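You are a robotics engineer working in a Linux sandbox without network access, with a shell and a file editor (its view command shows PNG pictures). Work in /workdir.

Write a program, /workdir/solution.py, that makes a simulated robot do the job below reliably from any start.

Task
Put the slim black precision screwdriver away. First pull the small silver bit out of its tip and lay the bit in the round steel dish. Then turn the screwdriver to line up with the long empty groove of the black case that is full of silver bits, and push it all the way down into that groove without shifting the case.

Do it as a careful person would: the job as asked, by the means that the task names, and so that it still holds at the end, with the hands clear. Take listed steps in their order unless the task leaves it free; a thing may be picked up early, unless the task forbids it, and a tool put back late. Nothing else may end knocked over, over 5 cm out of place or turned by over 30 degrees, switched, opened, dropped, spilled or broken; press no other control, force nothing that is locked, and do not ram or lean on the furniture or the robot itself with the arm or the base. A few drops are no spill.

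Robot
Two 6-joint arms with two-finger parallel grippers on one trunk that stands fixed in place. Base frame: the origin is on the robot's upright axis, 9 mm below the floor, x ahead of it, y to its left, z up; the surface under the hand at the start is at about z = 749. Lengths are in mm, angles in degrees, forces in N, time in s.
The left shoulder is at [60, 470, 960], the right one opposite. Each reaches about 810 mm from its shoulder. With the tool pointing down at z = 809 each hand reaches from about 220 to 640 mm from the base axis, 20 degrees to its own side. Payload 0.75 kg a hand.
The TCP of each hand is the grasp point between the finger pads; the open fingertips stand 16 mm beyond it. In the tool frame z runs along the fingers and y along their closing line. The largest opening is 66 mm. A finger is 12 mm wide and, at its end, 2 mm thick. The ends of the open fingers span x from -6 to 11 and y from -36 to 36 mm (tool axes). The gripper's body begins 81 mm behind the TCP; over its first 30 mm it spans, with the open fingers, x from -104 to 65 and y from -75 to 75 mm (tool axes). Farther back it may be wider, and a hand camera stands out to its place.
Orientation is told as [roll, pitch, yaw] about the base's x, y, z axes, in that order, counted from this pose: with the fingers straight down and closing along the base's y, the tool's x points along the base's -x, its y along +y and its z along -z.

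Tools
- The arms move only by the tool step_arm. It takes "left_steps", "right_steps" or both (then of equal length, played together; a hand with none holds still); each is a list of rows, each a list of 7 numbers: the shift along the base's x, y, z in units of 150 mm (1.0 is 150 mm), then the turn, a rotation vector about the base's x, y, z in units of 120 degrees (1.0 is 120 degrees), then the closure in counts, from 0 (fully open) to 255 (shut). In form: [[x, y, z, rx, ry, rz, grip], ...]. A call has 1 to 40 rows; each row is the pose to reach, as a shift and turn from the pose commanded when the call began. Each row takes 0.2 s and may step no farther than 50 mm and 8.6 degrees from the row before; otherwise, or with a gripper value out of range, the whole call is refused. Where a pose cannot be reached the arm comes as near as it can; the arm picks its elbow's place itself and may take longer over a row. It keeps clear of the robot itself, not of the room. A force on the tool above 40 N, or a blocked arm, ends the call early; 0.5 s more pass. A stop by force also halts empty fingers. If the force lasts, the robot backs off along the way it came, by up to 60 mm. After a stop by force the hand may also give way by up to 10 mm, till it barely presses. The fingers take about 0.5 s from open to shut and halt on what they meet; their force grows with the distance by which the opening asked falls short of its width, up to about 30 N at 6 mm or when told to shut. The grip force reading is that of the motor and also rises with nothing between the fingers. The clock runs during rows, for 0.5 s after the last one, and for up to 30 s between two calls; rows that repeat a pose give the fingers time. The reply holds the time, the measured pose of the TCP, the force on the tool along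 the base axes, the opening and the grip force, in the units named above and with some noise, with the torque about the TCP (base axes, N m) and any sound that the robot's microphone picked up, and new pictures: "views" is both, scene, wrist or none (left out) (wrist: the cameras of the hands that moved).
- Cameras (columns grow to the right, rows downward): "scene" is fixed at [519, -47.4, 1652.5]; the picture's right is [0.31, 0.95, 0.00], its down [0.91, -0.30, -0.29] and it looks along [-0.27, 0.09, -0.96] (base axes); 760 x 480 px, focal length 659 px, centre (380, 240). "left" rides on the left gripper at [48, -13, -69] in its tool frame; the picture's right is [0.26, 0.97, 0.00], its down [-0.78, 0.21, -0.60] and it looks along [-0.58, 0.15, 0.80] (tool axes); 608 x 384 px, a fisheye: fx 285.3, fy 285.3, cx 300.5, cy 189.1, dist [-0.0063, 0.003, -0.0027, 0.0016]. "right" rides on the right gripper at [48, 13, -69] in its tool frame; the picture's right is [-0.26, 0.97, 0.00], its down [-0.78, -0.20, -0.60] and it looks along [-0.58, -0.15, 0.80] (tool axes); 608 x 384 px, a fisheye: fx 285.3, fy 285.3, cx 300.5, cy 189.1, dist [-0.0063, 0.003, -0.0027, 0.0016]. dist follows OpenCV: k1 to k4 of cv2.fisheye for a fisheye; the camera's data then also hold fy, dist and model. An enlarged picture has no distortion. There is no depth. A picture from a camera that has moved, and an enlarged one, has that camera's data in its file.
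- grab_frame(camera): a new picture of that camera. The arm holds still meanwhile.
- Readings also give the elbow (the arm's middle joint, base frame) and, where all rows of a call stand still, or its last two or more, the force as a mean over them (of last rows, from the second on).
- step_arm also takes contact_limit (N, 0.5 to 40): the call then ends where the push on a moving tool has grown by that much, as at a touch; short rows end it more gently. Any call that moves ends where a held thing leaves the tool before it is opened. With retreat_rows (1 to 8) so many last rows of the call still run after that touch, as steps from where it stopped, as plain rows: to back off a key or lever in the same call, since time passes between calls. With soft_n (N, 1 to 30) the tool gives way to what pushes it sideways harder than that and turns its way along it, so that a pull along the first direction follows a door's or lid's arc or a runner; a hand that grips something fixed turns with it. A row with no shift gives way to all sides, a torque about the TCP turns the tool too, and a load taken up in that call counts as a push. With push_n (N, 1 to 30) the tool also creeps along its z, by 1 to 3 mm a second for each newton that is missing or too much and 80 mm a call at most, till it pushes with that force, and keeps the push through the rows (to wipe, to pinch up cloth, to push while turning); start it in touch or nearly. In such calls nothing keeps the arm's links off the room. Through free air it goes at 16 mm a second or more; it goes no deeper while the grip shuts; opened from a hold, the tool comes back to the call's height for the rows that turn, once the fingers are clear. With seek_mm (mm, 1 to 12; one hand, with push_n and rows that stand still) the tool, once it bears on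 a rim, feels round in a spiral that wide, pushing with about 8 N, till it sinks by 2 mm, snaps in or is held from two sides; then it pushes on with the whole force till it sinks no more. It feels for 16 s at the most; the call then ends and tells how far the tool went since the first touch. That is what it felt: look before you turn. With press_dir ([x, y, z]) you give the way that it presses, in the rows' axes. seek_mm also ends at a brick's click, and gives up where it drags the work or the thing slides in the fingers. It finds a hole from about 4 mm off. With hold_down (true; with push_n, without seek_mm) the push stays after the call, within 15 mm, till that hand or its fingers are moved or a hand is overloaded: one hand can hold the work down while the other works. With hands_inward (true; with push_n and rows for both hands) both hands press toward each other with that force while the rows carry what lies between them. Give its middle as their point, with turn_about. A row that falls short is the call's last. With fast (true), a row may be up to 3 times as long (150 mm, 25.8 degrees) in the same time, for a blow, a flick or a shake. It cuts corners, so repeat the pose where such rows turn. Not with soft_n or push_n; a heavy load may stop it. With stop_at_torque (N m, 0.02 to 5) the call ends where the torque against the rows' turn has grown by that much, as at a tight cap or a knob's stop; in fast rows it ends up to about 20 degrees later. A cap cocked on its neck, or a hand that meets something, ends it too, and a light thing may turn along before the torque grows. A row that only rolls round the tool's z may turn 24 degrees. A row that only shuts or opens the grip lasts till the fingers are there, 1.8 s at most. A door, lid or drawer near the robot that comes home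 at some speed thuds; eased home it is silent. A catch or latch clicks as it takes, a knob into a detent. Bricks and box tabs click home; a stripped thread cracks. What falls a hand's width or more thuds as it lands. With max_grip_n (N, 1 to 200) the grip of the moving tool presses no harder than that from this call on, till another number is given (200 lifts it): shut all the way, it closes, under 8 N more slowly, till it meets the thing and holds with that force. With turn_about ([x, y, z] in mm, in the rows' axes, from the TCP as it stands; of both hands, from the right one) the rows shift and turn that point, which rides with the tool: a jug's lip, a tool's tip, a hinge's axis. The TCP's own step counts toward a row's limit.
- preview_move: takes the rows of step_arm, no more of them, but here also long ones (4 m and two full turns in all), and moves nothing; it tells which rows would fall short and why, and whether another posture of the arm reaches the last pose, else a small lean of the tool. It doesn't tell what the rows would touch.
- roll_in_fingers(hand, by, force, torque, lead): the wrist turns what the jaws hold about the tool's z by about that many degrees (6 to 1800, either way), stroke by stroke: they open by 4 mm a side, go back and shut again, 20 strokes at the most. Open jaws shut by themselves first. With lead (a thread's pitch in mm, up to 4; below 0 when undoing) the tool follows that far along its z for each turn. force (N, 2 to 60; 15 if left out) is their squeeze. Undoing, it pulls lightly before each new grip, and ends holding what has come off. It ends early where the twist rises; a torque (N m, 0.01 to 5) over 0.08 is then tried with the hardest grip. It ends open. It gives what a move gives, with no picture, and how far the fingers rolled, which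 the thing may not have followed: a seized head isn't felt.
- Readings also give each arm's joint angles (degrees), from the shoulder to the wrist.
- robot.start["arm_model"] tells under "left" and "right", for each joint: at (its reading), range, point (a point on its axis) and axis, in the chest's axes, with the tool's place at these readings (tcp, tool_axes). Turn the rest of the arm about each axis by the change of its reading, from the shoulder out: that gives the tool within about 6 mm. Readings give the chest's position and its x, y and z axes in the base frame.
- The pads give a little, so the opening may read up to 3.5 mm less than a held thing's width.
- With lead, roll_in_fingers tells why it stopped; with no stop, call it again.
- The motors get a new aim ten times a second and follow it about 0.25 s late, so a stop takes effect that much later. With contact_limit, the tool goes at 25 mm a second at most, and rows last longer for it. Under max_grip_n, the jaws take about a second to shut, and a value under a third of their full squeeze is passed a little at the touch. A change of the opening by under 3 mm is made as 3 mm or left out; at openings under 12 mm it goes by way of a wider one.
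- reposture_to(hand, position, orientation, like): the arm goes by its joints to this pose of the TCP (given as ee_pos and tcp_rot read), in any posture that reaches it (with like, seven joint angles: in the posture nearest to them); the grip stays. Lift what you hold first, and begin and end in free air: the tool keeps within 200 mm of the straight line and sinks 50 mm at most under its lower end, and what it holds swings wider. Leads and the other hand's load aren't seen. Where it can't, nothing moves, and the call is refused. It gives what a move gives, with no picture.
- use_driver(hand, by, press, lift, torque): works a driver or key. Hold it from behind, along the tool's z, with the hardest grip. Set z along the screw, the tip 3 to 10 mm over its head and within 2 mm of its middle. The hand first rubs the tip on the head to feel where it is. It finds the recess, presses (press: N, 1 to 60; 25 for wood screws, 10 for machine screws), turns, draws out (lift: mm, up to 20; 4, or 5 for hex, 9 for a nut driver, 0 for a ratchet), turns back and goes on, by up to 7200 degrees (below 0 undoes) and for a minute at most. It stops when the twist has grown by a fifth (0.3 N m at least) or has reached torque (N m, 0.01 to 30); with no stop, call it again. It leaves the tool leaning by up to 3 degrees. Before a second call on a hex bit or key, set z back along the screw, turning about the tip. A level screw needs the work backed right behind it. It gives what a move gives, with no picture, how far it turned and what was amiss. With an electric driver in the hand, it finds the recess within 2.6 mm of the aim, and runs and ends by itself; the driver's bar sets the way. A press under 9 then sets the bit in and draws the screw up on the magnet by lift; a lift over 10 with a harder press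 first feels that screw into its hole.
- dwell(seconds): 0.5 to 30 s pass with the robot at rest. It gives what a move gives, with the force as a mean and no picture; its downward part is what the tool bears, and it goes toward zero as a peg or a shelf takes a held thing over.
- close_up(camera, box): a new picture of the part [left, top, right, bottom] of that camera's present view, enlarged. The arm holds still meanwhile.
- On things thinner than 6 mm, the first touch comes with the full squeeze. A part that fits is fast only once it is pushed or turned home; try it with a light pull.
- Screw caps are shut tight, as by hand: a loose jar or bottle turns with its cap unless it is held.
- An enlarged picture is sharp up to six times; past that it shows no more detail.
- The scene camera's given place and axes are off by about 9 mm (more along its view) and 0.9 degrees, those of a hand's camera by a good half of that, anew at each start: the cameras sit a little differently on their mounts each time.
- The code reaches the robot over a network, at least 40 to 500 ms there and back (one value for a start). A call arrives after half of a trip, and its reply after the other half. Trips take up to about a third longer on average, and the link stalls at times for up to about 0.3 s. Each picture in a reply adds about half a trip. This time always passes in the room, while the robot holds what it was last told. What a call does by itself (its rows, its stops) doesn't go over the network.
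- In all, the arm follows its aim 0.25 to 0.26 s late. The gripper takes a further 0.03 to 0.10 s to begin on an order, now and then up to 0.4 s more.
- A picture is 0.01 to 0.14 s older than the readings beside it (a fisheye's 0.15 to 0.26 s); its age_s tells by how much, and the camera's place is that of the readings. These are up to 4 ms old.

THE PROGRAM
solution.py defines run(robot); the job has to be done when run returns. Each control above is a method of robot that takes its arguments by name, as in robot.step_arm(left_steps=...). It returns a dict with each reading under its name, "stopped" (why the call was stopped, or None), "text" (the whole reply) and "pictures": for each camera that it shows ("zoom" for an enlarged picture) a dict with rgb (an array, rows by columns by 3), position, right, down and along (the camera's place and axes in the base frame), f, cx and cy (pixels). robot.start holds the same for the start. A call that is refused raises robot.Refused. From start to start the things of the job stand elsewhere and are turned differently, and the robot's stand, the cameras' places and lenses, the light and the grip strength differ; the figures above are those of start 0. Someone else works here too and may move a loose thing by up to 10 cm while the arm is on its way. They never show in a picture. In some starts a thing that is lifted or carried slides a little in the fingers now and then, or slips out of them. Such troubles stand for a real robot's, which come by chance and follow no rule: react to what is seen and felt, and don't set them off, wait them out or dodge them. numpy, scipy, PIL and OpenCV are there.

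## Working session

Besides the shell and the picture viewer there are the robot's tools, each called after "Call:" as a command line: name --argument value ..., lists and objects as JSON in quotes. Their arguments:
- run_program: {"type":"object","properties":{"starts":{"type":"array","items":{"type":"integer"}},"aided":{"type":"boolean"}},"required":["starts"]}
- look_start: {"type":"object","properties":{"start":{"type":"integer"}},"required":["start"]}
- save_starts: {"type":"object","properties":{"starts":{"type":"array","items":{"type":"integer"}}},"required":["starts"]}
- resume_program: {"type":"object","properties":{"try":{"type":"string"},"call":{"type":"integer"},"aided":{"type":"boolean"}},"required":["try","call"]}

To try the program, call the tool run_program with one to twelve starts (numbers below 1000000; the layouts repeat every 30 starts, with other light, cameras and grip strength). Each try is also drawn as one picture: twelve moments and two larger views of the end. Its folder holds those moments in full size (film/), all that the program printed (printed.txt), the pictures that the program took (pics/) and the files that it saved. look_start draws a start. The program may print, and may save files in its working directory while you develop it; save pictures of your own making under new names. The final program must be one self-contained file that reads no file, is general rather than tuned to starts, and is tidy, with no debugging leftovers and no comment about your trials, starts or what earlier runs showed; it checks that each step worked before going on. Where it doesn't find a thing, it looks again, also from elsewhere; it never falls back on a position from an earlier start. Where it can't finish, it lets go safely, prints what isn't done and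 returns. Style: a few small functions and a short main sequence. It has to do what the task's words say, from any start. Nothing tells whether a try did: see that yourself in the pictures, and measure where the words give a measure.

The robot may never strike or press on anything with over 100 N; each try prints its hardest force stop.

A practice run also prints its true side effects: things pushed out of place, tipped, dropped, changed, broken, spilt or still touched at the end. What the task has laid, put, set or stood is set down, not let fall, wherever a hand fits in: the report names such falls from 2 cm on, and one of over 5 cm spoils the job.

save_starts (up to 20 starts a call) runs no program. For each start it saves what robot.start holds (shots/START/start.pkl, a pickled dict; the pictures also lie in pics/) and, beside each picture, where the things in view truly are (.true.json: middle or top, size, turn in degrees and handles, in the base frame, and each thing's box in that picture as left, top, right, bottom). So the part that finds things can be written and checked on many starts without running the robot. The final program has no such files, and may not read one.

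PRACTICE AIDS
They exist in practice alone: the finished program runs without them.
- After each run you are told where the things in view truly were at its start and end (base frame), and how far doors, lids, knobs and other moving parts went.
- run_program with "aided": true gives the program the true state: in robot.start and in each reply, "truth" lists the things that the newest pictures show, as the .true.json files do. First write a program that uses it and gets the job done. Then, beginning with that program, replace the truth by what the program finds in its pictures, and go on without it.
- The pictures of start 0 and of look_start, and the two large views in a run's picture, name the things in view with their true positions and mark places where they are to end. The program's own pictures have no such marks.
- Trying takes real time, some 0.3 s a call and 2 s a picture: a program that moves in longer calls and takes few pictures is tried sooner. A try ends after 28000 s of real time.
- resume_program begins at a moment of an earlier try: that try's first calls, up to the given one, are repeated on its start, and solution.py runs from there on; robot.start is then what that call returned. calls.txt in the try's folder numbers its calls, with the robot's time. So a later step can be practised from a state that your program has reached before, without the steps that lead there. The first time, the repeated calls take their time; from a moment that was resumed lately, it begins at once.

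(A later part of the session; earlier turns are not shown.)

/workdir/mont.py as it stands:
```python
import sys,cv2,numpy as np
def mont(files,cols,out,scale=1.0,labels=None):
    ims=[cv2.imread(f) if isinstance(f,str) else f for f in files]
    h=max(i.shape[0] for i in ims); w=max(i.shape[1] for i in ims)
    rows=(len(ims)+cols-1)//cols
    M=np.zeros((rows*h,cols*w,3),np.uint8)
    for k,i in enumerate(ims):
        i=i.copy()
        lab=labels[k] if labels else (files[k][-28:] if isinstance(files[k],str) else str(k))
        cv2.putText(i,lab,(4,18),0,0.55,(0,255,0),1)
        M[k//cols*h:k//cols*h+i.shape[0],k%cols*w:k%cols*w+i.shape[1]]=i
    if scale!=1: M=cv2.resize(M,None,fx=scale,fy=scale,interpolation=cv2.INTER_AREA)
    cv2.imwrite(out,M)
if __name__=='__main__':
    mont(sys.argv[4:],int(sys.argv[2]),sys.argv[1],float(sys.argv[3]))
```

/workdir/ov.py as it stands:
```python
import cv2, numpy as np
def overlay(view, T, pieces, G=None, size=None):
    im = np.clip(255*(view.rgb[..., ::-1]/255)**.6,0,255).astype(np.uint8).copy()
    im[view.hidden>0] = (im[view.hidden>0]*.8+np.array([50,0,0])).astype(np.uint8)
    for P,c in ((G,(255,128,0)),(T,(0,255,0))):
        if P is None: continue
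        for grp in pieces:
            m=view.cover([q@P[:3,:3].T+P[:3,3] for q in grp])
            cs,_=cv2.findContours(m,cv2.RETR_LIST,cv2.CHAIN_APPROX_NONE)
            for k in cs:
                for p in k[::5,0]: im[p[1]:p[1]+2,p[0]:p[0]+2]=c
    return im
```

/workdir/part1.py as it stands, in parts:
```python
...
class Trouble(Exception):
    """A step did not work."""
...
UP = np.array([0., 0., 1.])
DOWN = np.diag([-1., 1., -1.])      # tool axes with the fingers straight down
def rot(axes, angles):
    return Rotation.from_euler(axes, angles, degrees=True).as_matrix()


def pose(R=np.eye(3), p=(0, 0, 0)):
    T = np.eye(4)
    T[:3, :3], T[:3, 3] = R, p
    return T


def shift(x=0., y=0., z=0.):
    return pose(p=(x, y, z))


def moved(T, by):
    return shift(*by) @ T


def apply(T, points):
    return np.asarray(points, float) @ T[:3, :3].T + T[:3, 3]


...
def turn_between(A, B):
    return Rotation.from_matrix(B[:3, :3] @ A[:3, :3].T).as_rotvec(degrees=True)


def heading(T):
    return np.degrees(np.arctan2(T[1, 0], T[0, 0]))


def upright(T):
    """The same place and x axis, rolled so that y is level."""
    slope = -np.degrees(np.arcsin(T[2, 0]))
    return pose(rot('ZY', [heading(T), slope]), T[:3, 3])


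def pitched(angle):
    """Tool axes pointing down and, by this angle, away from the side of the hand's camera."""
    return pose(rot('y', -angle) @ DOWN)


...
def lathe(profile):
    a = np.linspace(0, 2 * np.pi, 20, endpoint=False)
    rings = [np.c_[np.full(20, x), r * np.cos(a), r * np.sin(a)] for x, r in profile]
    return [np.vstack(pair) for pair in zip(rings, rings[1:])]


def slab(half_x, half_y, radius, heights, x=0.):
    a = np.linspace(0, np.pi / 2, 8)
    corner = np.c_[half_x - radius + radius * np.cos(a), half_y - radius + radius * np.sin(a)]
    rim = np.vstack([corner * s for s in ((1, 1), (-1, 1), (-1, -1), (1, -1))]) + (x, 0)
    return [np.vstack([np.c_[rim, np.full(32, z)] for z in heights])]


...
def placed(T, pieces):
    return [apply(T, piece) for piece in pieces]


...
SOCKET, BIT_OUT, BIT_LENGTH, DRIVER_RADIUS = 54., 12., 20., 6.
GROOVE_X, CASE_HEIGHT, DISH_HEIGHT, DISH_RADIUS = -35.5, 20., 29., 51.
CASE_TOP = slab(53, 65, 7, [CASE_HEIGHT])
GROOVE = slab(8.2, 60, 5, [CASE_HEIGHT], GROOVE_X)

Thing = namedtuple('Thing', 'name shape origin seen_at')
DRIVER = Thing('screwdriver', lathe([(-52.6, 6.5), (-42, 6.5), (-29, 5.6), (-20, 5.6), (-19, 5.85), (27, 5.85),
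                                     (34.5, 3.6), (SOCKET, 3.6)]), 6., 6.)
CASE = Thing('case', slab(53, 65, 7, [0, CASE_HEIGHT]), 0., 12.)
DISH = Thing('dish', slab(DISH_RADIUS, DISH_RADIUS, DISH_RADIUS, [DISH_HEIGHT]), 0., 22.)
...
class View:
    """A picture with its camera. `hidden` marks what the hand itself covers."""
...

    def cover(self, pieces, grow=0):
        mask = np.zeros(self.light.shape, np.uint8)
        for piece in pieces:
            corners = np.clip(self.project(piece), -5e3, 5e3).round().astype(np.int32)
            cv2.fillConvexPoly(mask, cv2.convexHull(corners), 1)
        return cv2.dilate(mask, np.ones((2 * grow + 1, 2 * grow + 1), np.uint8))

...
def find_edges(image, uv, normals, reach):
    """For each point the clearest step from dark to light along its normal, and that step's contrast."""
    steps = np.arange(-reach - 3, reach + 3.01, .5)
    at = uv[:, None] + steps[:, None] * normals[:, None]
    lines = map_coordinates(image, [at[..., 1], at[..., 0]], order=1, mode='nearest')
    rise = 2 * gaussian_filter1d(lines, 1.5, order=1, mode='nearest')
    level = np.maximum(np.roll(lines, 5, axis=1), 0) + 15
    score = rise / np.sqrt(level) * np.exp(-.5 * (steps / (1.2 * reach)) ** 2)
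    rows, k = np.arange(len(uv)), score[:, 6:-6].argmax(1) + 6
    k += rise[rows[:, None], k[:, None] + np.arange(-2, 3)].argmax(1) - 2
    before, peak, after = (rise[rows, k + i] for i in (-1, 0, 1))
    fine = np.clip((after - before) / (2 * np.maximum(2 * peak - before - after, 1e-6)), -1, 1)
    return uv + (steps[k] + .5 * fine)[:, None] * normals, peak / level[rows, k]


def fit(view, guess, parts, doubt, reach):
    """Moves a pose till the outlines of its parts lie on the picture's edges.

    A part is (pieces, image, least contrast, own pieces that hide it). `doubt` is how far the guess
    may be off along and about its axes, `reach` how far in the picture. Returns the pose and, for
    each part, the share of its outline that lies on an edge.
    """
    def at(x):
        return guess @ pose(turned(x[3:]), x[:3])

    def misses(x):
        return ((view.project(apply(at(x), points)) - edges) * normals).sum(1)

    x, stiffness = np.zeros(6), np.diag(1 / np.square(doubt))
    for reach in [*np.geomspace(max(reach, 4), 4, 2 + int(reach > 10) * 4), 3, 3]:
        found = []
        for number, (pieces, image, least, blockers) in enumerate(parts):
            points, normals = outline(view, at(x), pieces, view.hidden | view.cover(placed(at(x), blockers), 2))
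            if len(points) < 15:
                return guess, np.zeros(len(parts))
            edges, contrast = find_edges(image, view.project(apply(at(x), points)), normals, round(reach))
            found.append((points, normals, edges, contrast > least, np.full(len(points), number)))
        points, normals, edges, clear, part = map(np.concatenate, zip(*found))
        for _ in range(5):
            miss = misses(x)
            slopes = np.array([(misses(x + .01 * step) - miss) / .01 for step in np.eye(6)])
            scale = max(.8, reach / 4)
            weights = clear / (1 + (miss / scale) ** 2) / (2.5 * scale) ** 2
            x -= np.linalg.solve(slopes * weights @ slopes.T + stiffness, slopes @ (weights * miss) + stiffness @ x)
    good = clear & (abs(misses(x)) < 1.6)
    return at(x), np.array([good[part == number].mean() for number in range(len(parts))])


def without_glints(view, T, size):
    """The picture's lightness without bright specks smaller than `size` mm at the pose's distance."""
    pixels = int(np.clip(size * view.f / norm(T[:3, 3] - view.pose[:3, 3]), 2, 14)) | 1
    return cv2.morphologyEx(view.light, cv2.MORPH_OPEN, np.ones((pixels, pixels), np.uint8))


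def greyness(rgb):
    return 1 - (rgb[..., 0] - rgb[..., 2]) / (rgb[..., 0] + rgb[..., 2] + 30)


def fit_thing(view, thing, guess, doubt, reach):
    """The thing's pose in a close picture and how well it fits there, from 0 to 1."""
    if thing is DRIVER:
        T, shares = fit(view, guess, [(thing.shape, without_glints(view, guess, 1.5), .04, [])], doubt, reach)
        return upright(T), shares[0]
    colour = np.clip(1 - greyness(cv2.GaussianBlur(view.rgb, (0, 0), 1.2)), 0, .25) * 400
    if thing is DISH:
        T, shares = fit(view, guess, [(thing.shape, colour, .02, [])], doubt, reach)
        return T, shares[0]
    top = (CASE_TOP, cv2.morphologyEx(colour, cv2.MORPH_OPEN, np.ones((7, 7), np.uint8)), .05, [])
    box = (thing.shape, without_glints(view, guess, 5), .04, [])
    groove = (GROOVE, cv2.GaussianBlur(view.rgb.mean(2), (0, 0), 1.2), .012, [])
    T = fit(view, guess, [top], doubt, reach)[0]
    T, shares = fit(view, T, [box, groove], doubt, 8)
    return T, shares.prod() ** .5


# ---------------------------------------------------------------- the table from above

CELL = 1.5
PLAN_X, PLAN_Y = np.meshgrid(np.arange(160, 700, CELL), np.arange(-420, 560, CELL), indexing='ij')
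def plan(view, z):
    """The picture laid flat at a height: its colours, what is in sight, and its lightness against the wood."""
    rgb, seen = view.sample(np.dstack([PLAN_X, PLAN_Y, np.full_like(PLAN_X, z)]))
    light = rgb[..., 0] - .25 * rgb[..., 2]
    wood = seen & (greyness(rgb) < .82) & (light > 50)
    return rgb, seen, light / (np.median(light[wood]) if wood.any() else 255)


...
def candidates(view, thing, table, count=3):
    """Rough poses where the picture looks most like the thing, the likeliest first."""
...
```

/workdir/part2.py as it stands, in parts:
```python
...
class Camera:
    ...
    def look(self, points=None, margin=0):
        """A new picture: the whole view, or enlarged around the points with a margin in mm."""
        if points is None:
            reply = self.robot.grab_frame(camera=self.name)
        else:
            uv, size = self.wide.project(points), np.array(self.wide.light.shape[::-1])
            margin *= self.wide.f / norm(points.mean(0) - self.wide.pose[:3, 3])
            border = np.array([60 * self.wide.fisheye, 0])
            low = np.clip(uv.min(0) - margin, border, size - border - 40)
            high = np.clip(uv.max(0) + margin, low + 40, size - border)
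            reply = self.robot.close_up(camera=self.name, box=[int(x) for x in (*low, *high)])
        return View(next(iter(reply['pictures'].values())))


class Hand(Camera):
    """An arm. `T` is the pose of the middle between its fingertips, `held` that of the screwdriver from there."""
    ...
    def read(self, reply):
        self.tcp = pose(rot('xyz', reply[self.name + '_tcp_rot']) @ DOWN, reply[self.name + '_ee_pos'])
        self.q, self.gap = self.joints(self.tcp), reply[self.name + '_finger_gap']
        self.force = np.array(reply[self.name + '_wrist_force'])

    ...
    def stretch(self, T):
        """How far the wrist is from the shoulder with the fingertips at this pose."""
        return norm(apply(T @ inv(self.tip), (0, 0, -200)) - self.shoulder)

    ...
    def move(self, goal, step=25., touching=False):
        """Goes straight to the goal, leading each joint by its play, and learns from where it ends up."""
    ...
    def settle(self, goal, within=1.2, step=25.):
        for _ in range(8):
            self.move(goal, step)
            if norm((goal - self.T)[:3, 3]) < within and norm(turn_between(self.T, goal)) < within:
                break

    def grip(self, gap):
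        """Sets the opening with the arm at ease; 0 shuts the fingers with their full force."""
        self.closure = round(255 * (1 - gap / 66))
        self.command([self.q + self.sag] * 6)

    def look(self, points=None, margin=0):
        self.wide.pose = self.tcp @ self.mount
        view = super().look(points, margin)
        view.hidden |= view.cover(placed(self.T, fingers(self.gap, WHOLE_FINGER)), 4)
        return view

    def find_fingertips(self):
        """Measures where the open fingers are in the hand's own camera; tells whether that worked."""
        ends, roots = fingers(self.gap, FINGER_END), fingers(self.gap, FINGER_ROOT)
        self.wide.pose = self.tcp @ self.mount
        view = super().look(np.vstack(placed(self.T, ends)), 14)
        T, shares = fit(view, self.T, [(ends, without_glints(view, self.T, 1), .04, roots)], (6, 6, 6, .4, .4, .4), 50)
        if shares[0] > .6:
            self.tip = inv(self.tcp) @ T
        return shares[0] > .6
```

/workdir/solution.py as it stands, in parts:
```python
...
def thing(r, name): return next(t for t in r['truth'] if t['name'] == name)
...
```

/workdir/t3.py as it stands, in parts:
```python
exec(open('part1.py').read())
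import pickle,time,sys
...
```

```bash
cd /workdir && python3 - <<'EOF'
s=open('part1.py').read()
s=s.replace("slab(8.2, 60, 5, [CASE_HEIGHT], GROOVE_X)","slab(7.9, 61, 5, [CASE_HEIGHT], GROOVE_X)").replace("-35.5, 20., 29., 51.","-35.7, 20., 29., 52.")
s=s.replace("def fit(view, guess, parts, doubt, reach):","def fit(view, guess, parts, doubt, reach, slack=.3):")
s=s.replace('''    A part is (pieces, image, least contrast, own pieces that hide it). `doubt` is how far the guess
    may be off along and about its axes, `reach` how far in the picture. Returns the pose and, for
    each part, the share of its outline that lies on an edge.
''','''    A part is (pieces, image, least contrast, own pieces that hide it). `doubt` is how far the guess
    may be off along and about its axes, `reach` how far its outline may be. Returns the pose and, for
    each part, the share of its outline that lies within `slack` of an edge.
''')
s=s.replace("""    x, stiffness = np.zeros(6), np.diag(1 / np.square(doubt))
    for reach in [*np.geomspace(max(reach, 4), 4, 2 + int(reach > 10) * 4), 3, 3]:""","""    x, stiffness, pixels = np.zeros(6), np.diag(1 / np.square(doubt)), view.scale(guess[:3, 3])
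    for reach in [*np.geomspace(np.clip(reach * pixels, 4, 90), 4, 6), 4, 4]:""")
s=s.replace("(abs(misses(x)) < 1.6)","(abs(misses(x)) < max(1.6, slack * pixels))")
s=s.replace("    def cover(self, pieces, grow=0):",'''    def scale(self, point):
        """Pixels per mm at a point."""
        return self.f / norm(point - self.pose[:3, 3])

    def cover(self, pieces, grow=0):''')
s=s.replace("size * view.f / norm(T[:3, 3] - view.pose[:3, 3])","size * view.scale(T[:3, 3])")
old=s[s.index("def fit_thing"):s.index("# ---------------------------------------------------------------- the table from above")]
new='''def fit_thing(view, thing, guess, doubt):
    """The thing's pose in a close picture, `doubt` mm or so from the guess, and how well it fits, from 0 to 1."""
    tilt = min(doubt / 3, 4)
    doubts = (doubt, doubt, doubt, .01 if thing is DRIVER else tilt, tilt, doubt / 2)
    if thing is DRIVER:
        T, shares = fit(view, guess, [(thing.shape, without_glints(view, guess, 1.5), .04, [])], doubts, doubt)
        return upright(T), shares[0]
    colour = np.clip(1 - greyness(cv2.GaussianBlur(view.rgb, (0, 0), 1.2)), 0, .25) * 400
    if thing is DISH:
        T, shares = fit(view, guess, [(thing.shape, colour, .02, [])], (doubt, doubt, doubt, 1, 1, 1), doubt, 2)
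        return T, shares[0]
    top = (CASE_TOP, cv2.morphologyEx(colour, cv2.MORPH_OPEN, np.ones((7, 7), np.uint8)), .05, [])
    box = (thing.shape, without_glints(view, guess, 5), .04, [])
    groove = (GROOVE, cv2.GaussianBlur(view.rgb.mean(2), (0, 0), 1.2), .012, [])
    T, shares = fit(view, fit(view, guess, [top], doubts, doubt)[0], [box, groove], doubts, 2.5, .8)
    return T, shares.prod() ** .5


'''
s=s.replace(old,new)
s+='''

def bare_spot(view, table, driver):
    """A place within reach of both hands with much bare table around it; the screwdriver does not count."""
    _, seen, light = plan(view, table)
    light = cv2.GaussianBlur(light, (0, 0), 1)
    rough = cv2.morphologyEx(light, cv2.MORPH_GRADIENT, np.ones((5, 5), np.uint8)) > .22
    along, across, _ = np.moveaxis(apply(inv(driver), np.dstack([PLAN_X, PLAN_Y, 0 * PLAN_X + table])), -1, 0)
    bare = seen & (light > .5) & ~rough | (abs(along) < 80) & (abs(across) < 20)
    room = cv2.distanceTransform(bare.astype(np.uint8), cv2.DIST_L2, 5) * CELL
    score = np.minimum(room, 90) - .15 * np.hypot(PLAN_X - 340, PLAN_Y - 10)
    score[np.hypot(PLAN_X - 60, abs(PLAN_Y) + 470) > 610] = -np.inf
    i, j = np.unravel_index(score.argmax(), score.shape)
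    return np.array([PLAN_X[i, j], PLAN_Y[i, j], table])
'''
open('part1.py','w').write(s)
s=open('part2.py').read()
s=s.replace("margin *= self.wide.f / norm(points.mean(0) - self.wide.pose[:3, 3])","margin *= self.wide.scale(points.mean(0))")
s=s.replace("(6, 6, 6, .4, .4, .4), 50)","(6, 6, 6, .4, .4, .4), 9)")
open('part2.py','w').write(s)
EOF
cat > part3.py <<'EOF'


# ---------------------------------------------------------------- finding things

TABLE = 740.    # roughly; every approach measures heights anew
GOOD_FIT = .62


def close_view(camera, thing, T, margin):
    view = camera.look(np.vstack(placed(T, thing.shape)), margin)
    if getattr(camera, 'held', None) is not None and thing is not DRIVER:
        view.hidden |= view.cover(placed(camera.T @ camera.held, DRIVER.shape), 8)
    return view


def find(camera, thing):
    """Searches a camera's whole view for the thing; None if it is not there."""
    for _, guess in candidates(camera.look(), thing, TABLE):
        view = close_view(camera, thing, guess, 25)
        T, quality = max((fit_thing(view, thing, guess @ pose(rot('z', turn)), 15)
                          for turn in ((0,) if thing is DISH else (0, 180))), key=lambda result: result[1])
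        if quality > GOOD_FIT:
            return T


def track(hand, thing, seen, doubt):
    """Measures the thing again where it was seen, or searches the hand's view for it."""
    T, quality = fit_thing(close_view(hand, thing, seen, 12 + doubt), thing, seen, doubt)
    T = T if quality > GOOD_FIT else find(hand, thing)
    if T is None:
        raise Trouble(f'the {hand.name} hand lost sight of the {thing.name}')
    return T


def approach(hand, thing, seen, goal, distances):
    """Nears a pose, given in the thing's frame, along the fingers, and measures the thing at each distance."""
    for distance in distances:
        before = hand.T
        hand.settle(seen @ goal @ shift(z=-distance), 1 + distance / 15)
        seen = track(hand, thing, seen, min(2 + norm((hand.T - before)[:3, 3]) / 8, 15))
    return seen


def park(hand):
    if hand.T[2, 3] < TABLE + 120:
        hand.move(hand.T @ shift(z=-110))
    hand.move(pose(DOWN, (240, -510 * hand.sign, TABLE + 200)), 45)


def grasp(along, pitch):
    return shift(along, 0, 5 * np.sin(np.radians(pitch)) - DRIVER_RADIUS) @ pitched(pitch)


def level(T, z):
    return pose(rot('z', heading(T)), (*T[:2, 3], z))


def pick_up(hand, seen, hold):
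    hand.grip(26)
    hand.settle(seen @ hold @ shift(z=-150), 10, 45)
    seen = approach(hand, DRIVER, find(hand, DRIVER), hold, (65, 22))
    hand.move(moved(seen @ hold, -2 * UP), 8, touching=True)
    seen = track(hand, DRIVER, seen, 4)
    note('at grasp', (inv(seen) @ hand.T)[:3, 3], 'want', hold[:3, 3], hand.force)
    hand.grip(0)
    seen = track(hand, DRIVER, seen, 3)
    hand.held = inv(hand.T) @ seen
    note('shut', hand.gap, inv(hand.held)[:3, 3])
    hand.move(moved(hand.T, 60 * UP))
    hand.held = inv(hand.T) @ track(hand, DRIVER, hand.T @ hand.held, 3)
    note('lifted', hand.gap, inv(hand.held)[:3, 3], turn_between(inv(hand.held), hold))
    return seen


def run(robot):
    scene, left, right = Camera(robot, 'scene'), Hand(robot, 'left'), Hand(robot, 'right')
    park(left), park(right)
    driver, case, dish = (find(scene, thing) for thing in (DRIVER, CASE, DISH))
    driver, case = level(driver, TABLE + 6), level(case, TABLE)
    spot = bare_spot(scene.look(), TABLE, driver)
    note('spot', spot)
    hold = grasp(-8, 25)
    for hand in (left, right):
        hand.move(shift(*spot) @ shift(-30, -40 * hand.sign, 90) @ pitched(0), 45)
        note(hand.find_fingertips(), hand.tip[:3, 3], hand.stretch(driver @ hold))
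        park(hand)
    if right.stretch(driver @ hold) > 580:
        seen = pick_up(left, driver, hold)
        driver = shift(*spot[:2], seen[2, 3])
        left.settle(moved(driver, 20 * UP) @ inv(left.held), 3)
        left.move(moved(driver, -6 * UP) @ inv(left.held), 8, touching=True)
        note('set down', (left.T @ left.held)[:3, 3], driver[:3, 3], left.force)
        left.grip(26)
        left.held = None
        park(left)
    pick_up(right, driver, hold)
    driver = pose(rot('z', 75), spot + (0, 0, 75))
    right.settle(driver @ inv(right.held), 3)
    right.held = inv(right.T) @ track(right, DRIVER, right.T @ right.held, 3)
    driver = right.T @ right.held
    pinch = shift(SOCKET + 5.3, 0, -2) @ pitched(-48)
    left.grip(18)
    left.move(moved(driver @ pinch @ shift(z=-90), 60 * UP), 45)
    left.settle(driver @ pinch @ shift(z=-70), 3)
    seen = track(left, DRIVER, driver, 20)
    seen = approach(left, DRIVER, seen, pinch, (35, 14, 0))
    note('at pinch', (inv(seen) @ left.T)[:3, 3], 'want', pinch[:3, 3])
    left.grip(0)
    seen = track(left, DRIVER, seen, 3)
    note('pinched', left.gap, (inv(seen) @ left.T)[:3, 3], left.force, right.force)
    start = left.T
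    for pull in (6, 12, 20, 30):
        left.move(moved(start, pull * seen[:3, 0]), 3, touching=True)
        right.read(robot.dwell(seconds=.5))
        note('pull', pull, left.gap, seen[:3, :3].T @ (left.T - start)[:3, 3], seen[:3, :3].T @ (right.T @ right.held - driver)[:3, 3], left.force, right.force)
        left.look(apply(left.T, [(30, 0, 30), (-10, 0, -10)]), 20)
    bit_truth(robot)
    park(left)
    right.held = inv(right.T) @ track(right, DRIVER, right.T @ right.held, 3)
    note('held', inv(right.held)[:3, 3])
EOF
cat > dev.py <<'EOF'


# ---------------- development only
import pickle as _pickle, traceback as _tb
np.set_printoptions(precision=1, suppress=True, linewidth=170)
_LOG, _PICS, _CALLS = [], [], [0]
def note(*a): print('[%d]' % _CALLS[0], *[round(float(x), 2) if isinstance(x, float) else x for x in a])
def bit_truth(robot):
    r = robot.grab_frame(camera='scene')
    note([(t['name'], t['centre'], t['yaw'], t['tilt']) for t in r.get('truth', []) if 'precision' in t['name'] or ('cross' in t['name'] and t['size'][2] < 24)])
_init = View.__init__
def _view(self, picture):
    _init(self, picture); self.n = len(_PICS); _PICS.append(dict(pic=picture, call=_CALLS[0]))
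View.__init__ = _view
_fit_thing = fit_thing
def fit_thing(view, thing, guess, doubt, *a, **k):
    T, q = _fit_thing(view, thing, guess, doubt, *a, **k)
    _LOG.append(dict(n=view.n, hidden=np.packbits(view.hidden), thing=thing.name, guess=guess, doubt=doubt, T=T, q=q))
    print('   #%d %s d%.0f q%.2f' % (view.n, thing.name[:5], doubt, q), T[:3, 3], (T - guess)[:3, 3], turn_between(guess, T))
    return T, q
class _Robot:
    def __init__(s, r): s._r = r
    def __getattr__(s, k):
        f = getattr(s._r, k)
        if k in ('start', 'Refused'): return f
        def g(**kw):
            r = f(**kw); _CALLS[0] += 1
            _LOG.append(dict(call=_CALLS[0], fn=k, kw=kw, r={a: b for a, b in r.items() if a != 'pictures'}))
            if r.get('stopped'): note('STOPPED', r['stopped'])
            return r
        return g
_run = run
def run(robot):
    try: _run(_Robot(robot))
    except Exception: print(_tb.format_exc()[-900:])
    finally: _pickle.dump(dict(log=_LOG, pics=_PICS), open('log.pkl', 'wb'))
EOF
cat > mk.sh <<'EOF'
cat part1.py part2.py part3.py dev.py > solution.py && python3 -c "import solution"
EOF
cat > sh2.py <<'EOF'
# python3 sh2.py RUN cols scale n n n ...   (pictures by number, with the best fit drawn)
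import sys,pickle,glob
exec(open('part1.py').read())
from ov import overlay
from mont import mont
ims=[];lab=[];D=None
for a in sys.argv[3:]:
    if '_' in a: run=a; D=pickle.load(open(f'runs/{a}/log.pkl','rb')); continue
    for n in (range(int(a.split('-')[0]),int(a.split('-')[1])+1) if '-' in a else [int(a)]):
        if n>=len(D['pics']): continue
        v=View(D['pics'][n]['pic']); F=[e for e in D['log'] if e.get('n')==n]
        if F:
            e=max(F,key=lambda e:e['q']); v.hidden=np.unpackbits(e['hidden'])[:v.hidden.size].reshape(v.hidden.shape)
            th={'screwdriver':[DRIVER.shape],'case':[CASE.shape,GROOVE],'dish':[DISH.shape]}.get(e['thing'],[])
            ims.append(overlay(v,e['T'],th)); lab.append('%s #%d q%.2f'%(run[-3:],n,e['q']))
        else: ims.append(overlay(v,None,[])); lab.append('%s #%d'%(run[-3:],n))
S=int(float(sys.argv[2]))
out=[]
for i in ims:
    k=S/max(i.shape[:2]); out.append(cv2.resize(i,None,fx=k,fy=k,interpolation=cv2.INTER_AREA))
mont(out,int(sys.argv[1]),'v/a.png',1,lab)
EOF
sh mk.sh
```

```text
(no output)
```

Call:
run_program --starts '[1]' --aided true

```text
start 1: the program ran to its end; ended at 49 s after 34 calls; force stops 0; side effects: driver is still touched; picture: runs/009_start1/film.png
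truly, at the start (base frame, mm): precision screwdriver middle [478.0, 7.0, 744.0], turned 3.0 degrees; steel parts dish middle [342.0, 250.0, 752.0], turned 93.0 degrees; bit case groove top [380.0, -135.0, 744.0], turned 163.0 degrees; nut socket bit middle [385.0, -191.0, 758.0], turned 163.0 degrees; nut socket bit middle [399.0, -195.0, 758.0], turned 163.0 degrees; thick hex bit middle [388.0, -181.0, 758.0], turned 163.0 degrees; nut socket bit middle [413.0, -199.0, 758.0], turned 163.0 degrees; thick hex bit middle [402.0, -185.0, 758.0], turned 163.0 degrees; thin hex bit middle [391.0, -170.0, 758.0], turned 163.0 degrees; thin hex bit middle [405.0, -174.0, 758.0], turned 163.0 degrees; nut socket bit middle [427.0, -204.0, 758.0], turned 163.0 degrees; flat-tip bit middle [394.0, -160.0, 758.0], turned 163.0 degrees; thick hex bit middle [416.0, -189.0, 758.0], turned 163.0 degrees; nut socket bit middle [401.0, -139.0, 758.0], turned 163.0 degrees; pointed bit middle [398.0, -149.0, 758.0], turned 163.0 degrees; nut socket bit middle [415.0, -143.0, 758.0], turned 163.0 degrees
truly, at the end (base frame, mm): precision screwdriver middle [479.0, 4.0, 744.0], turned -77.0 degrees; steel parts dish middle [342.0, 250.0, 752.0], turned 93.0 degrees; bit case groove top [380.0, -135.0, 744.0], turned 163.0 degrees; cross-head bit middle [535.0, 8.0, 743.0], turned -77.0 degrees; pointed bit middle [441.0, -106.0, 758.0], turned 163.0 degrees; pointed bit middle [427.0, -101.0, 758.0], turned 163.0 degrees; pointed bit middle [455.0, -110.0, 758.0], turned 163.0 degrees; pointed bit middle [469.0, -114.0, 758.0], turned 163.0 degrees; flat-tip bit middle [438.0, -116.0, 758.0], turned 163.0 degrees; flat-tip bit middle [452.0, -120.0, 758.0], turned 163.0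 degrees; thin hex bit middle [435.0, -126.0, 758.0], turned 163.0 degrees; thin hex bit middle [449.0, -131.0, 758.0], turned 163.0 degrees; thin hex bit middle [463.0, -135.0, 758.0], turned 163.0 degrees; thick hex bit middle [418.0, -133.0, 758.0], turned 163.0 degrees; thick hex bit middle [446.0, -141.0, 758.0], turned 163.0 degrees; thick hex bit middle [404.0, -128.0, 758.0], turned 163.0 degrees
   #4 screw d15 q0.91 [459.4   9.3 758.3] [-6.6 -1.2 12.3] [-0.1  5.   2.1]
   #4 screw d15 q0.56 [457.6   9.3 755.7] [-8.4 -1.2  9.7] [ 0.  -0.1  1.5]
   #6 case d15 q0.58 [ 397.  -141.9  738. ] [ 1.5 -5.4 -2. ] [0.8 1.7 1.9]
   #6 case d15 q0.99 [ 397.7 -142.1  736.4] [ 2.2 -5.6 -3.6] [0.5 0.5 1.9]
   #8 dish d15 q1.00 [329.2 251.8 754. ] [-7.8 -6.2 14. ] [ 0.2  0.4 -0.1]
[9] spot [340.   22.5 740. ]
[11] True [-3.5  3.4 25.8] 551.57
[15] True [ 3.8  0.9 16.3] 563.6
   #13 screw d15 q0.71 [491.6   4.8 743.2] [ 4.6 -1.2 -2.8] [-0.2  2.   0.5]
   #13 screw d15 q0.52 [495.1   4.7 738. ] [ 8.1 -1.3 -8. ] [-0.2  1.6  1.2]
   #14 screw d15 q0.75 [484.    5.9 744.4] [-7.6  1.1  1.2] [-0.1  0.6  0.4]
   #15 screw d7 q0.75 [484.8   7.5 743.3] [ 0.7  1.6 -1.1] [ 0.1 -0.9  0.2]
   #16 screw d4 q0.71 [483.8   8.3 743.8] [-1.   0.7  0.5] [ 0.1 -0.5 -0.3]
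[30] at grasp [-7.2 -1.  -1.9] want [-8.   0.  -3.9] [-19.5 -25.2  10.1]
   #17 screw d3 q0.31 [484.1   8.9 743. ] [ 0.3  0.7 -0.7] [-0.   0.1  1.3]
   #19 screw d15 q0.38 [466.3   2.1 737.5] [ 1.8 -0.9 -8.5] [-0.   0.5  2.3]
   #19 screw d15 q0.43 [462.    1.4 735. ] [ -2.5  -1.6 -11. ] [-0.   3.   1.8]
Traceback (most recent call last):
  File "solution.py", line 608, in run
    try: _run(_Robot(robot))
         ~~~~^^^^^^^^^^^^^^^
  File "solution.py", line 550, in run
    pick_up(right, driver, hold)
    ~~~~~~~^^^^^^^^^^^^^^^^^^^^^
  File "solution.py", line 520, in pick_up
    seen = track(hand, DRIVER, seen, 3)
  File "solution.py", line 485, in track
    raise Trouble(f'the {hand.name} hand lost sight of the {thing.name}')
<run_path>.Trouble: the right hand lost sight of the screwdriver
```

```bash
cd /workdir && python3 sh2.py 3 560 009_start1 12-17 && ls runs/009_start1
```

```text
calls.txt
film
film.png
log.pkl
pics
printed.txt
solution.py
```

View /workdir/v/a.png

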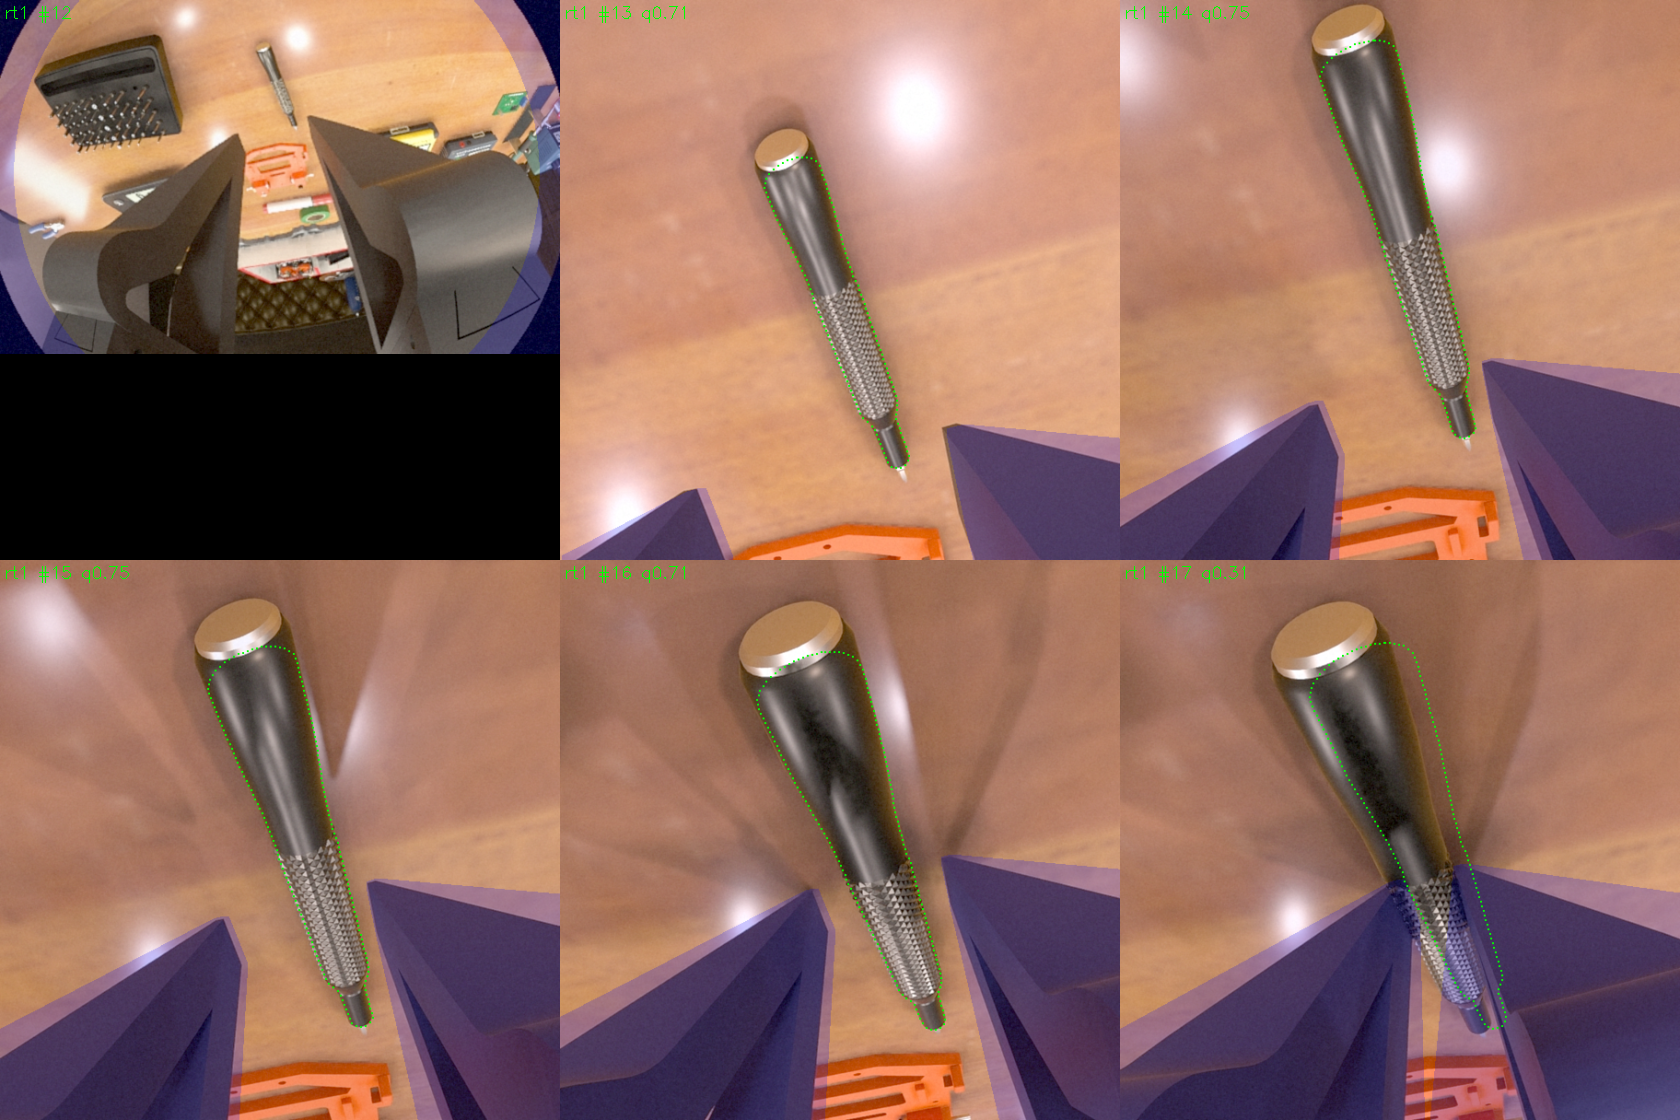

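```bash
cd /workdir && python3 - <<'EOF'
s=open('part1.py').read()
s=s.replace("""    A part is (pieces, image, least contrast, own pieces that hide it).""","""    A part is (pieces, image, least contrast, mask of where it is hidden at a pose).""")
s=s.replace("for number, (pieces, image, least, blockers) in enumerate(parts):","for number, (pieces, image, least, hidden) in enumerate(parts):")
s=s.replace("view.hidden | view.cover(placed(at(x), blockers), 2))","view.hidden | hidden(at(x)))")
s=s.replace("""            if len(points) < 15:
""","""            if len(points) < (1 if number else 15):
""")
s=s.replace(", [])",", lambda T: 0)")
old=s[s.index("    if thing is DRIVER:\n        T, shares"):s.index("    colour = np.clip(1 - greyness")]
new='''    if thing is DRIVER:
        return fit_driver(view, guess, doubts, doubt)
'''
s=s.replace(old,new)
s=s.replace("def fit_thing(",'''def fit_driver(view, guess, doubts, reach):
    """Seen from behind, the black body ends at the near edge of the silver cap."""
    light = without_glints(view, guess, 1.5)
    parts = [(DRIVER.shape, light, .04, lambda T: 0)]
    if apply(inv(guess), view.pose[:3, 3])[0] < -60:
        parts = [(DRIVER.shape, light, .04, lambda T: view.cover(placed(T, DRIVER_END), 2)),
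                 (DRIVER_CAP, 255 - view.light, .02, lambda T: 1 - view.cover(placed(T, DRIVER_CORE)))]
    T, shares = fit(view, guess, parts, doubts, reach)
    print(shares)
    return upright(T), shares[0]


def fit_thing(''')
s=s.replace("CASE = Thing(","""DRIVER_CAP = lathe([(-54, 5.4), (-52.8, 5.9)])
DRIVER_END = lathe([(-54, 7), (-51, 7)])
DRIVER_CORE = lathe([(-52, 4.5), (-30, 4.5)])
CASE = Thing(""")
open('part1.py','w').write(s)
s=open('part2.py').read()
s=s.replace("""        T, shares = fit(view, self.T, [(ends, without_glints(view, self.T, 1), .04, roots)], (6, 6, 6, .4, .4, .4), 9)""","""        part = (ends, without_glints(view, self.T, 1), .04, lambda T: view.cover(placed(T, roots), 2))
        T, shares = fit(view, self.T, [part], (6, 6, 6, .4, .4, .4), 9)""")
open('part2.py','w').write(s)
EOF
cat > t4.py <<'EOF'
exec(open('part1.py').read())
import pickle,sys
from ov import overlay
from mont import mont
np.set_printoptions(precision=2,suppress=True,linewidth=150)
D=pickle.load(open('runs/009_start1/log.pkl','rb')); ims=[]
C={e['call']:e for e in D['log'] if 'call' in e}
tip=shift(3.8,.9,16.3)
for n in range(13,18):
    v=View(D['pics'][n]['pic']); e=max([e for e in D['log'] if e.get('n')==n],key=lambda e:e['q']); v.hidden=np.unpackbits(e['hidden'])[:v.hidden.size].reshape(v.hidden.shape)
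    r=[C[k]['r'] for k in C if k<=D['pics'][n]['call'] and 'right_ee_pos' in C[k]['r']][-1]
    H=pose(rot('xyz',r['right_tcp_rot'])@DOWN,r['right_ee_pos'])@tip
    T,q=fit_thing(v,DRIVER,e['T'],6); T,q=fit_thing(v,DRIVER,T,6)
    print(n,T[:3,3],turn_between(np.eye(4),T),'hand in driver',(inv(T)@H)[:3,3],turn_between(pitched(25),inv(T)@H),r['right_finger_gap'])
    ims.append(overlay(v,T,[DRIVER.shape,DRIVER_CAP]))
mont(ims[2:],3,'v/a.png',1)
for k,e in C.items():
    if e['fn']=='step_arm':
        s='left' if 'left_steps' in e['kw'] else 'right'; r=e['r']; print(k,s[0],np.array(r[s+'_ee_pos']).round(),r[s+'_wrist_force'],r[s+'_finger_gap'],r[s+'_grip_force'])
EOF
python3 t4.py
```

```text
[0.8 0. ]
[0.8  0.09]
13 [490.68   4.8  743.67] [-0.08  1.6   5.57] hand in driver [-104.61   11.93  127.65] [-0.58 -1.18 -3.08] 26.0
[0.84 0.  ]
[0.88 1.  ]
14 [478.88   5.55 747.29] [-0.07  1.44  5.9 ] hand in driver [-22.08  -3.35  49.19] [ 0.01  0.46 -0.3 ] 26.0
[0.8 0. ]
[0.78 1.  ]
15 [478.82   7.09 745.84] [-0.04  0.69  6.07] hand in driver [-11.56  -2.87  15.9 ] [-0.19  1.81  0.05] 26.0
[0.8 0. ]
[0.82 1.  ]
16 [478.64   8.03 745.47] [-0.02  0.46  5.94] hand in driver [-2.05 -1.23 -3.55] [-0.1   1.04  0.32] 26.3
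[0.65 0.96]
[0.66 0.96]
17 [479.59   4.83 743.41] [-0.1   1.99  5.56] hand in driver [-2.13  1.03 -1.85] [-0.3  -0.49  0.71] 11.2
1 l [238. 509. 962.] [13.2, 1.1, 4.5] 65.9 0.1
2 r [ 238. -509.  962.] [13.0, -0.5, 3.3] 65.9 0.1
10 l [299.  62. 831.] [-8.4, 16.8, 0.5] 65.9 0.0
12 l [300.  58. 939.] [-0.6, 1.4, -9.7] 65.9 0.1
13 l [236. 506. 978.] [5.1, -0.9, -7.2] 65.9 0.0
14 r [302. -19. 827.] [-10.8, -20.4, 0.5] 65.9 0.2
16 r [302. -16. 933.] [-1.0, -3.6, -9.8] 65.9 0.1
17 r [ 246. -510.  968.] [3.4, 1.3, -9.0] 65.9 0.0
18 r [ 245. -510.  968.] [-1.7, -1.0, 0.8] 26.0 0.0
19 r [378.   6. 877.] [-9.8, -22.8, -0.4] 26.0 0.1
20 r [386.   6. 891.] [-3.5, -4.4, -7.8] 26.0 0.0
23 r [454.  -3. 809.] [-15.3, -21.7, 4.3] 26.0 0.2
24 r [456.  -1. 814.] [2.3, 2.7, -2.4] 26.0 0.0
26 r [466.   4. 780.] [-18.4, -24.5, 4.2] 26.0 0.1
27 r [465.   2. 778.] [-15.7, -23.7, 3.8] 26.0 0.0
29 r [474.   5. 758.] [-19.5, -25.2, 10.1] 26.3 0.9
31 r [474.   4. 758.] [-5.0, -7.1, -1.4] 11.2 33.5
```

```bash
cd /workdir && sed -i '/^    print(shares)$/d' part1.py && python3 - <<'EOF'
import pickle,cv2,numpy as np
D=pickle.load(open('runs/009_start1/log.pkl','rb'))
o=[]
for n in (16,17):
    im=D['pics'][n]['pic']['rgb'].astype(np.float32)[20:420,140:420]
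    R,G,B=np.moveaxis(cv2.GaussianBlur(im,(0,0),.8),-1,0)
    g=lambda x,a,b: np.dstack([np.clip((x-a)/(b-a)*255,0,255)]*3)
    o.append(np.hstack([im[...,::-1]*1.5,g(R-.25*B,0,110),g(B,0,60),g(R-B,0,90),g((R-B)/(R+B+10),0,.7),g(R-G,0,60)]))
cv2.imwrite('v/a.png',np.clip(np.vstack(o),0,255).astype(np.uint8))
EOF
```

```text
(no output)
```

View /workdir/v/a.png

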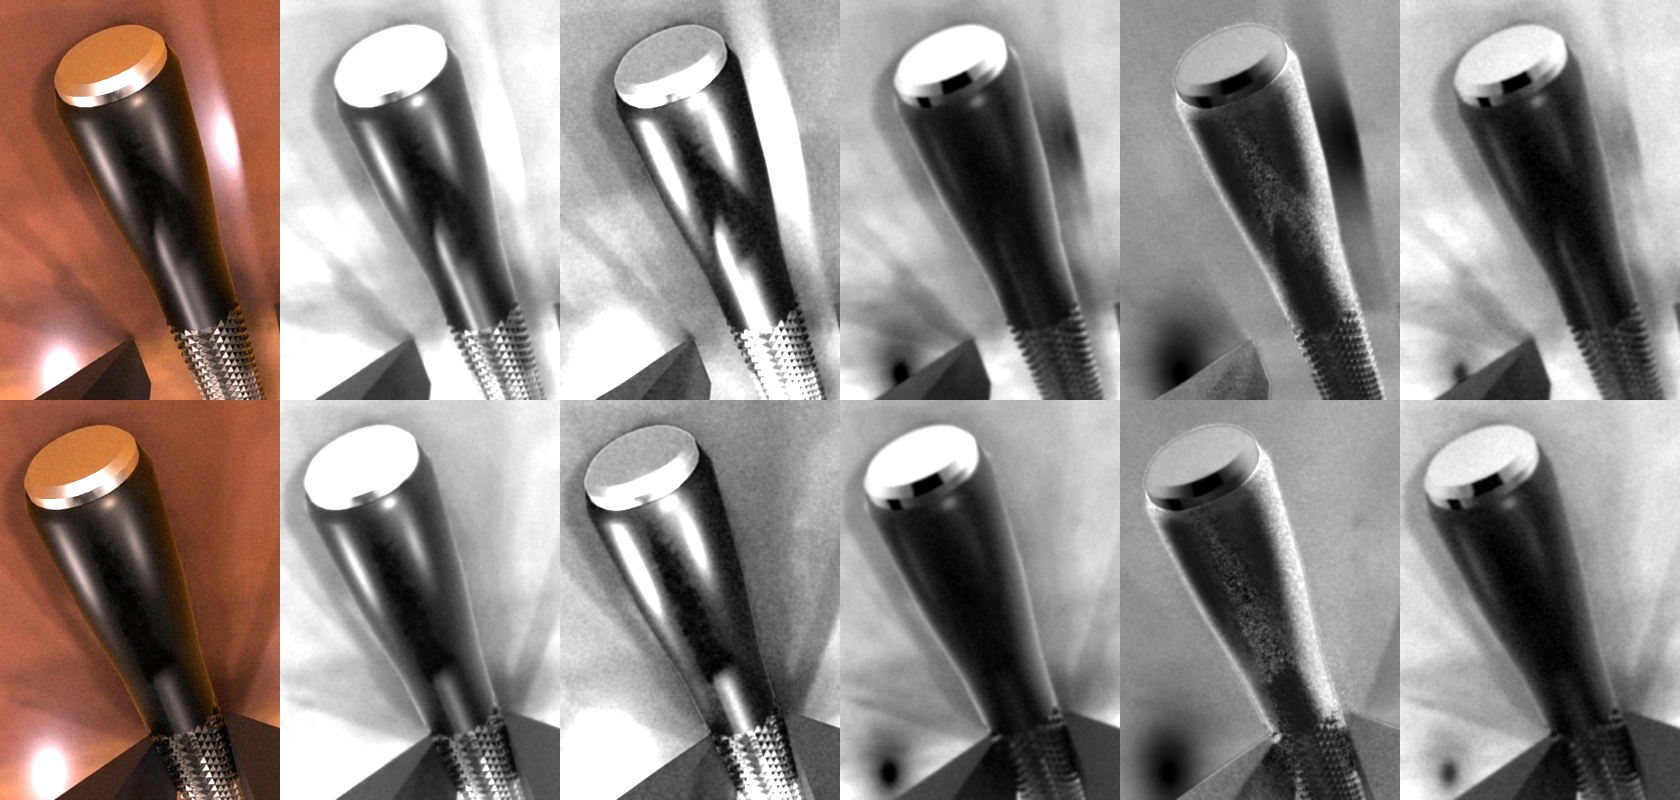

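```bash
cd /workdir && python3 - <<'EOF'
s=open('part1.py').read()
s=s.replace("""    rise = 2 * gaussian_filter1d(lines, 1.5, order=1, mode='nearest')
""","""    sharp, soft = (2 * gaussian_filter1d(lines, width, order=1, mode='nearest') for width in (1.5, 8))
    rise = sharp - np.maximum(soft, 0)
""")
s=s.replace("steps = np.arange(-reach - 3, reach + 3.01, .5)","steps = np.arange(-reach - 8, reach + 8.01, .5)").replace("score[:, 6:-6].argmax(1) + 6","score[:, 16:-16].argmax(1) + 16")
s=s.replace("""def without_glints(view, T, size):""","""def without_glints(view, T, size, image=None):""").replace("cv2.morphologyEx(view.light, cv2.MORPH_OPEN, np.ones((pixels, pixels)","cv2.morphologyEx(view.light if image is None else image, cv2.MORPH_OPEN, np.ones((pixels, pixels)")
s=s.replace("light = without_glints(view, guess, 1.5)","light = without_glints(view, guess, 1.5, cv2.GaussianBlur(view.rgb @ np.float32(MIX), (0, 0), .8))")
s=s.replace("(DRIVER.shape, light, .04,","(DRIVER.shape, light, LEAST,")
s=s.replace("UP = np","MIX, LEAST = (1,0,0), .02\nUP = np")
open('part1.py','w').write(s)
s=open('t4.py').read()
s=s[:s.index("for n in range(13,18)")]+'''for MIX,LEAST in (((1,0,-.25),.015),((1,0,0),.015),((.6,0,.4),.015),((.4,.3,.3),.015),((.3,0,.7),.015)):
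  print(MIX); ims=[]
  for n in range(14,18):
    v=View(D['pics'][n]['pic']); e=max([e for e in D['log'] if e.get('n')==n],key=lambda e:e['q']); v.hidden=np.unpackbits(e['hidden'])[:v.hidden.size].reshape(v.hidden.shape)
    r=[C[k]['r'] for k in C if k<=D['pics'][n]['call'] and 'right_ee_pos' in C[k]['r']][-1]
    H=pose(rot('xyz',r['right_tcp_rot'])@DOWN,r['right_ee_pos'])@tip
    T,q=fit_thing(v,DRIVER,e['T'],6); T,q=fit_thing(v,DRIVER,T,6)
    print(n,'%.2f'%q,T[:3,3],turn_between(np.eye(4),T)[1:],'hand in driver',(inv(T)@H)[:3,3],turn_between(pitched(25),inv(T)@H)[1:])
    ims.append(overlay(v,T,[DRIVER.shape,DRIVER_CAP]))
  if MIX[0]==.6: mont(ims[1:],3,'v/a.png',1)
'''
open('t4.py','w').write(s)
EOF
python3 t4.py
```

```text
(1, 0, -0.25)
14 0.88 [478.84   5.55 747.36] [1.47 5.9 ] hand in driver [-22.06  -3.35  49.11] [ 0.43 -0.3 ]
15 0.77 [478.78   7.09 745.9 ] [0.73 6.06] hand in driver [-11.52  -2.88  15.84] [1.77 0.06]
16 0.82 [478.63   8.03 745.47] [0.48 5.93] hand in driver [-2.04 -1.23 -3.55] [1.02 0.33]
17 0.66 [486.53   4.55 739.87] [3.16 4.99] hand in driver [-9.18  1.9   1.26] [-1.67  1.28]
(1, 0, 0)
14 0.89 [478.64   5.55 747.66] [1.61 5.89] hand in driver [-21.98  -3.38  48.75] [ 0.29 -0.29]
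15 0.81 [478.59   7.09 746.12] [0.88 6.03] hand in driver [-11.37  -2.91  15.59] [1.62 0.09]
16 0.83 [478.5    8.05 745.61] [0.59 5.93] hand in driver [-1.9  -1.26 -3.69] [0.91 0.33]
17 0.71 [485.73   4.79 740.92] [2.81 5.2 ] hand in driver [-8.33  1.61  0.3 ] [-1.31  1.07]
(0.6, 0, 0.4)
14 0.88 [478.38   5.56 748.04] [1.81 5.87] hand in driver [-21.88  -3.41  48.31] [ 0.09 -0.28]
15 0.81 [478.36   7.09 746.41] [1.05 6.01] hand in driver [-11.19  -2.94  15.28] [1.45 0.11]
16 0.83 [478.33   8.07 745.79] [0.73 5.92] hand in driver [-1.72 -1.29 -3.88] [0.77 0.34]
17 0.71 [479.34   5.11 744.24] [1.69 5.76] hand in driver [-1.89  0.74 -2.66] [-0.19  0.51]
(0.4, 0.3, 0.3)
14 0.88 [478.39   5.56 748.03] [1.8  5.87] hand in driver [-21.88  -3.41  48.32] [ 0.1  -0.27]
15 0.80 [478.41   7.1  746.35] [1.02 6.02] hand in driver [-11.23  -2.93  15.34] [1.48 0.1 ]
16 0.82 [478.35   8.07 745.77] [0.72 5.91] hand in driver [-1.74 -1.29 -3.85] [0.78 0.35]
17 0.54 [486.26   5.67 730.98] [0.48 7.48] hand in driver [-8.97  1.15 10.58] [ 1.02 -1.2 ]
(0.3, 0, 0.7)
14 0.88 [478.25   5.56 748.26] [1.9  5.87] hand in driver [-21.81  -3.43  48.06] [ 0.   -0.27]
15 0.81 [478.24   7.1  746.56] [1.14 6.  ] hand in driver [-11.09  -2.96  15.11] [1.36 0.11]
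16 0.85 [478.23   8.07 745.89] [0.82 5.91] hand in driver [-1.61 -1.31 -3.98] [0.68 0.35]
17 0.58 [485.91   5.57 730.88] [1.16 7.24] hand in driver [-8.74  1.16 10.58] [ 0.34 -0.96]
```

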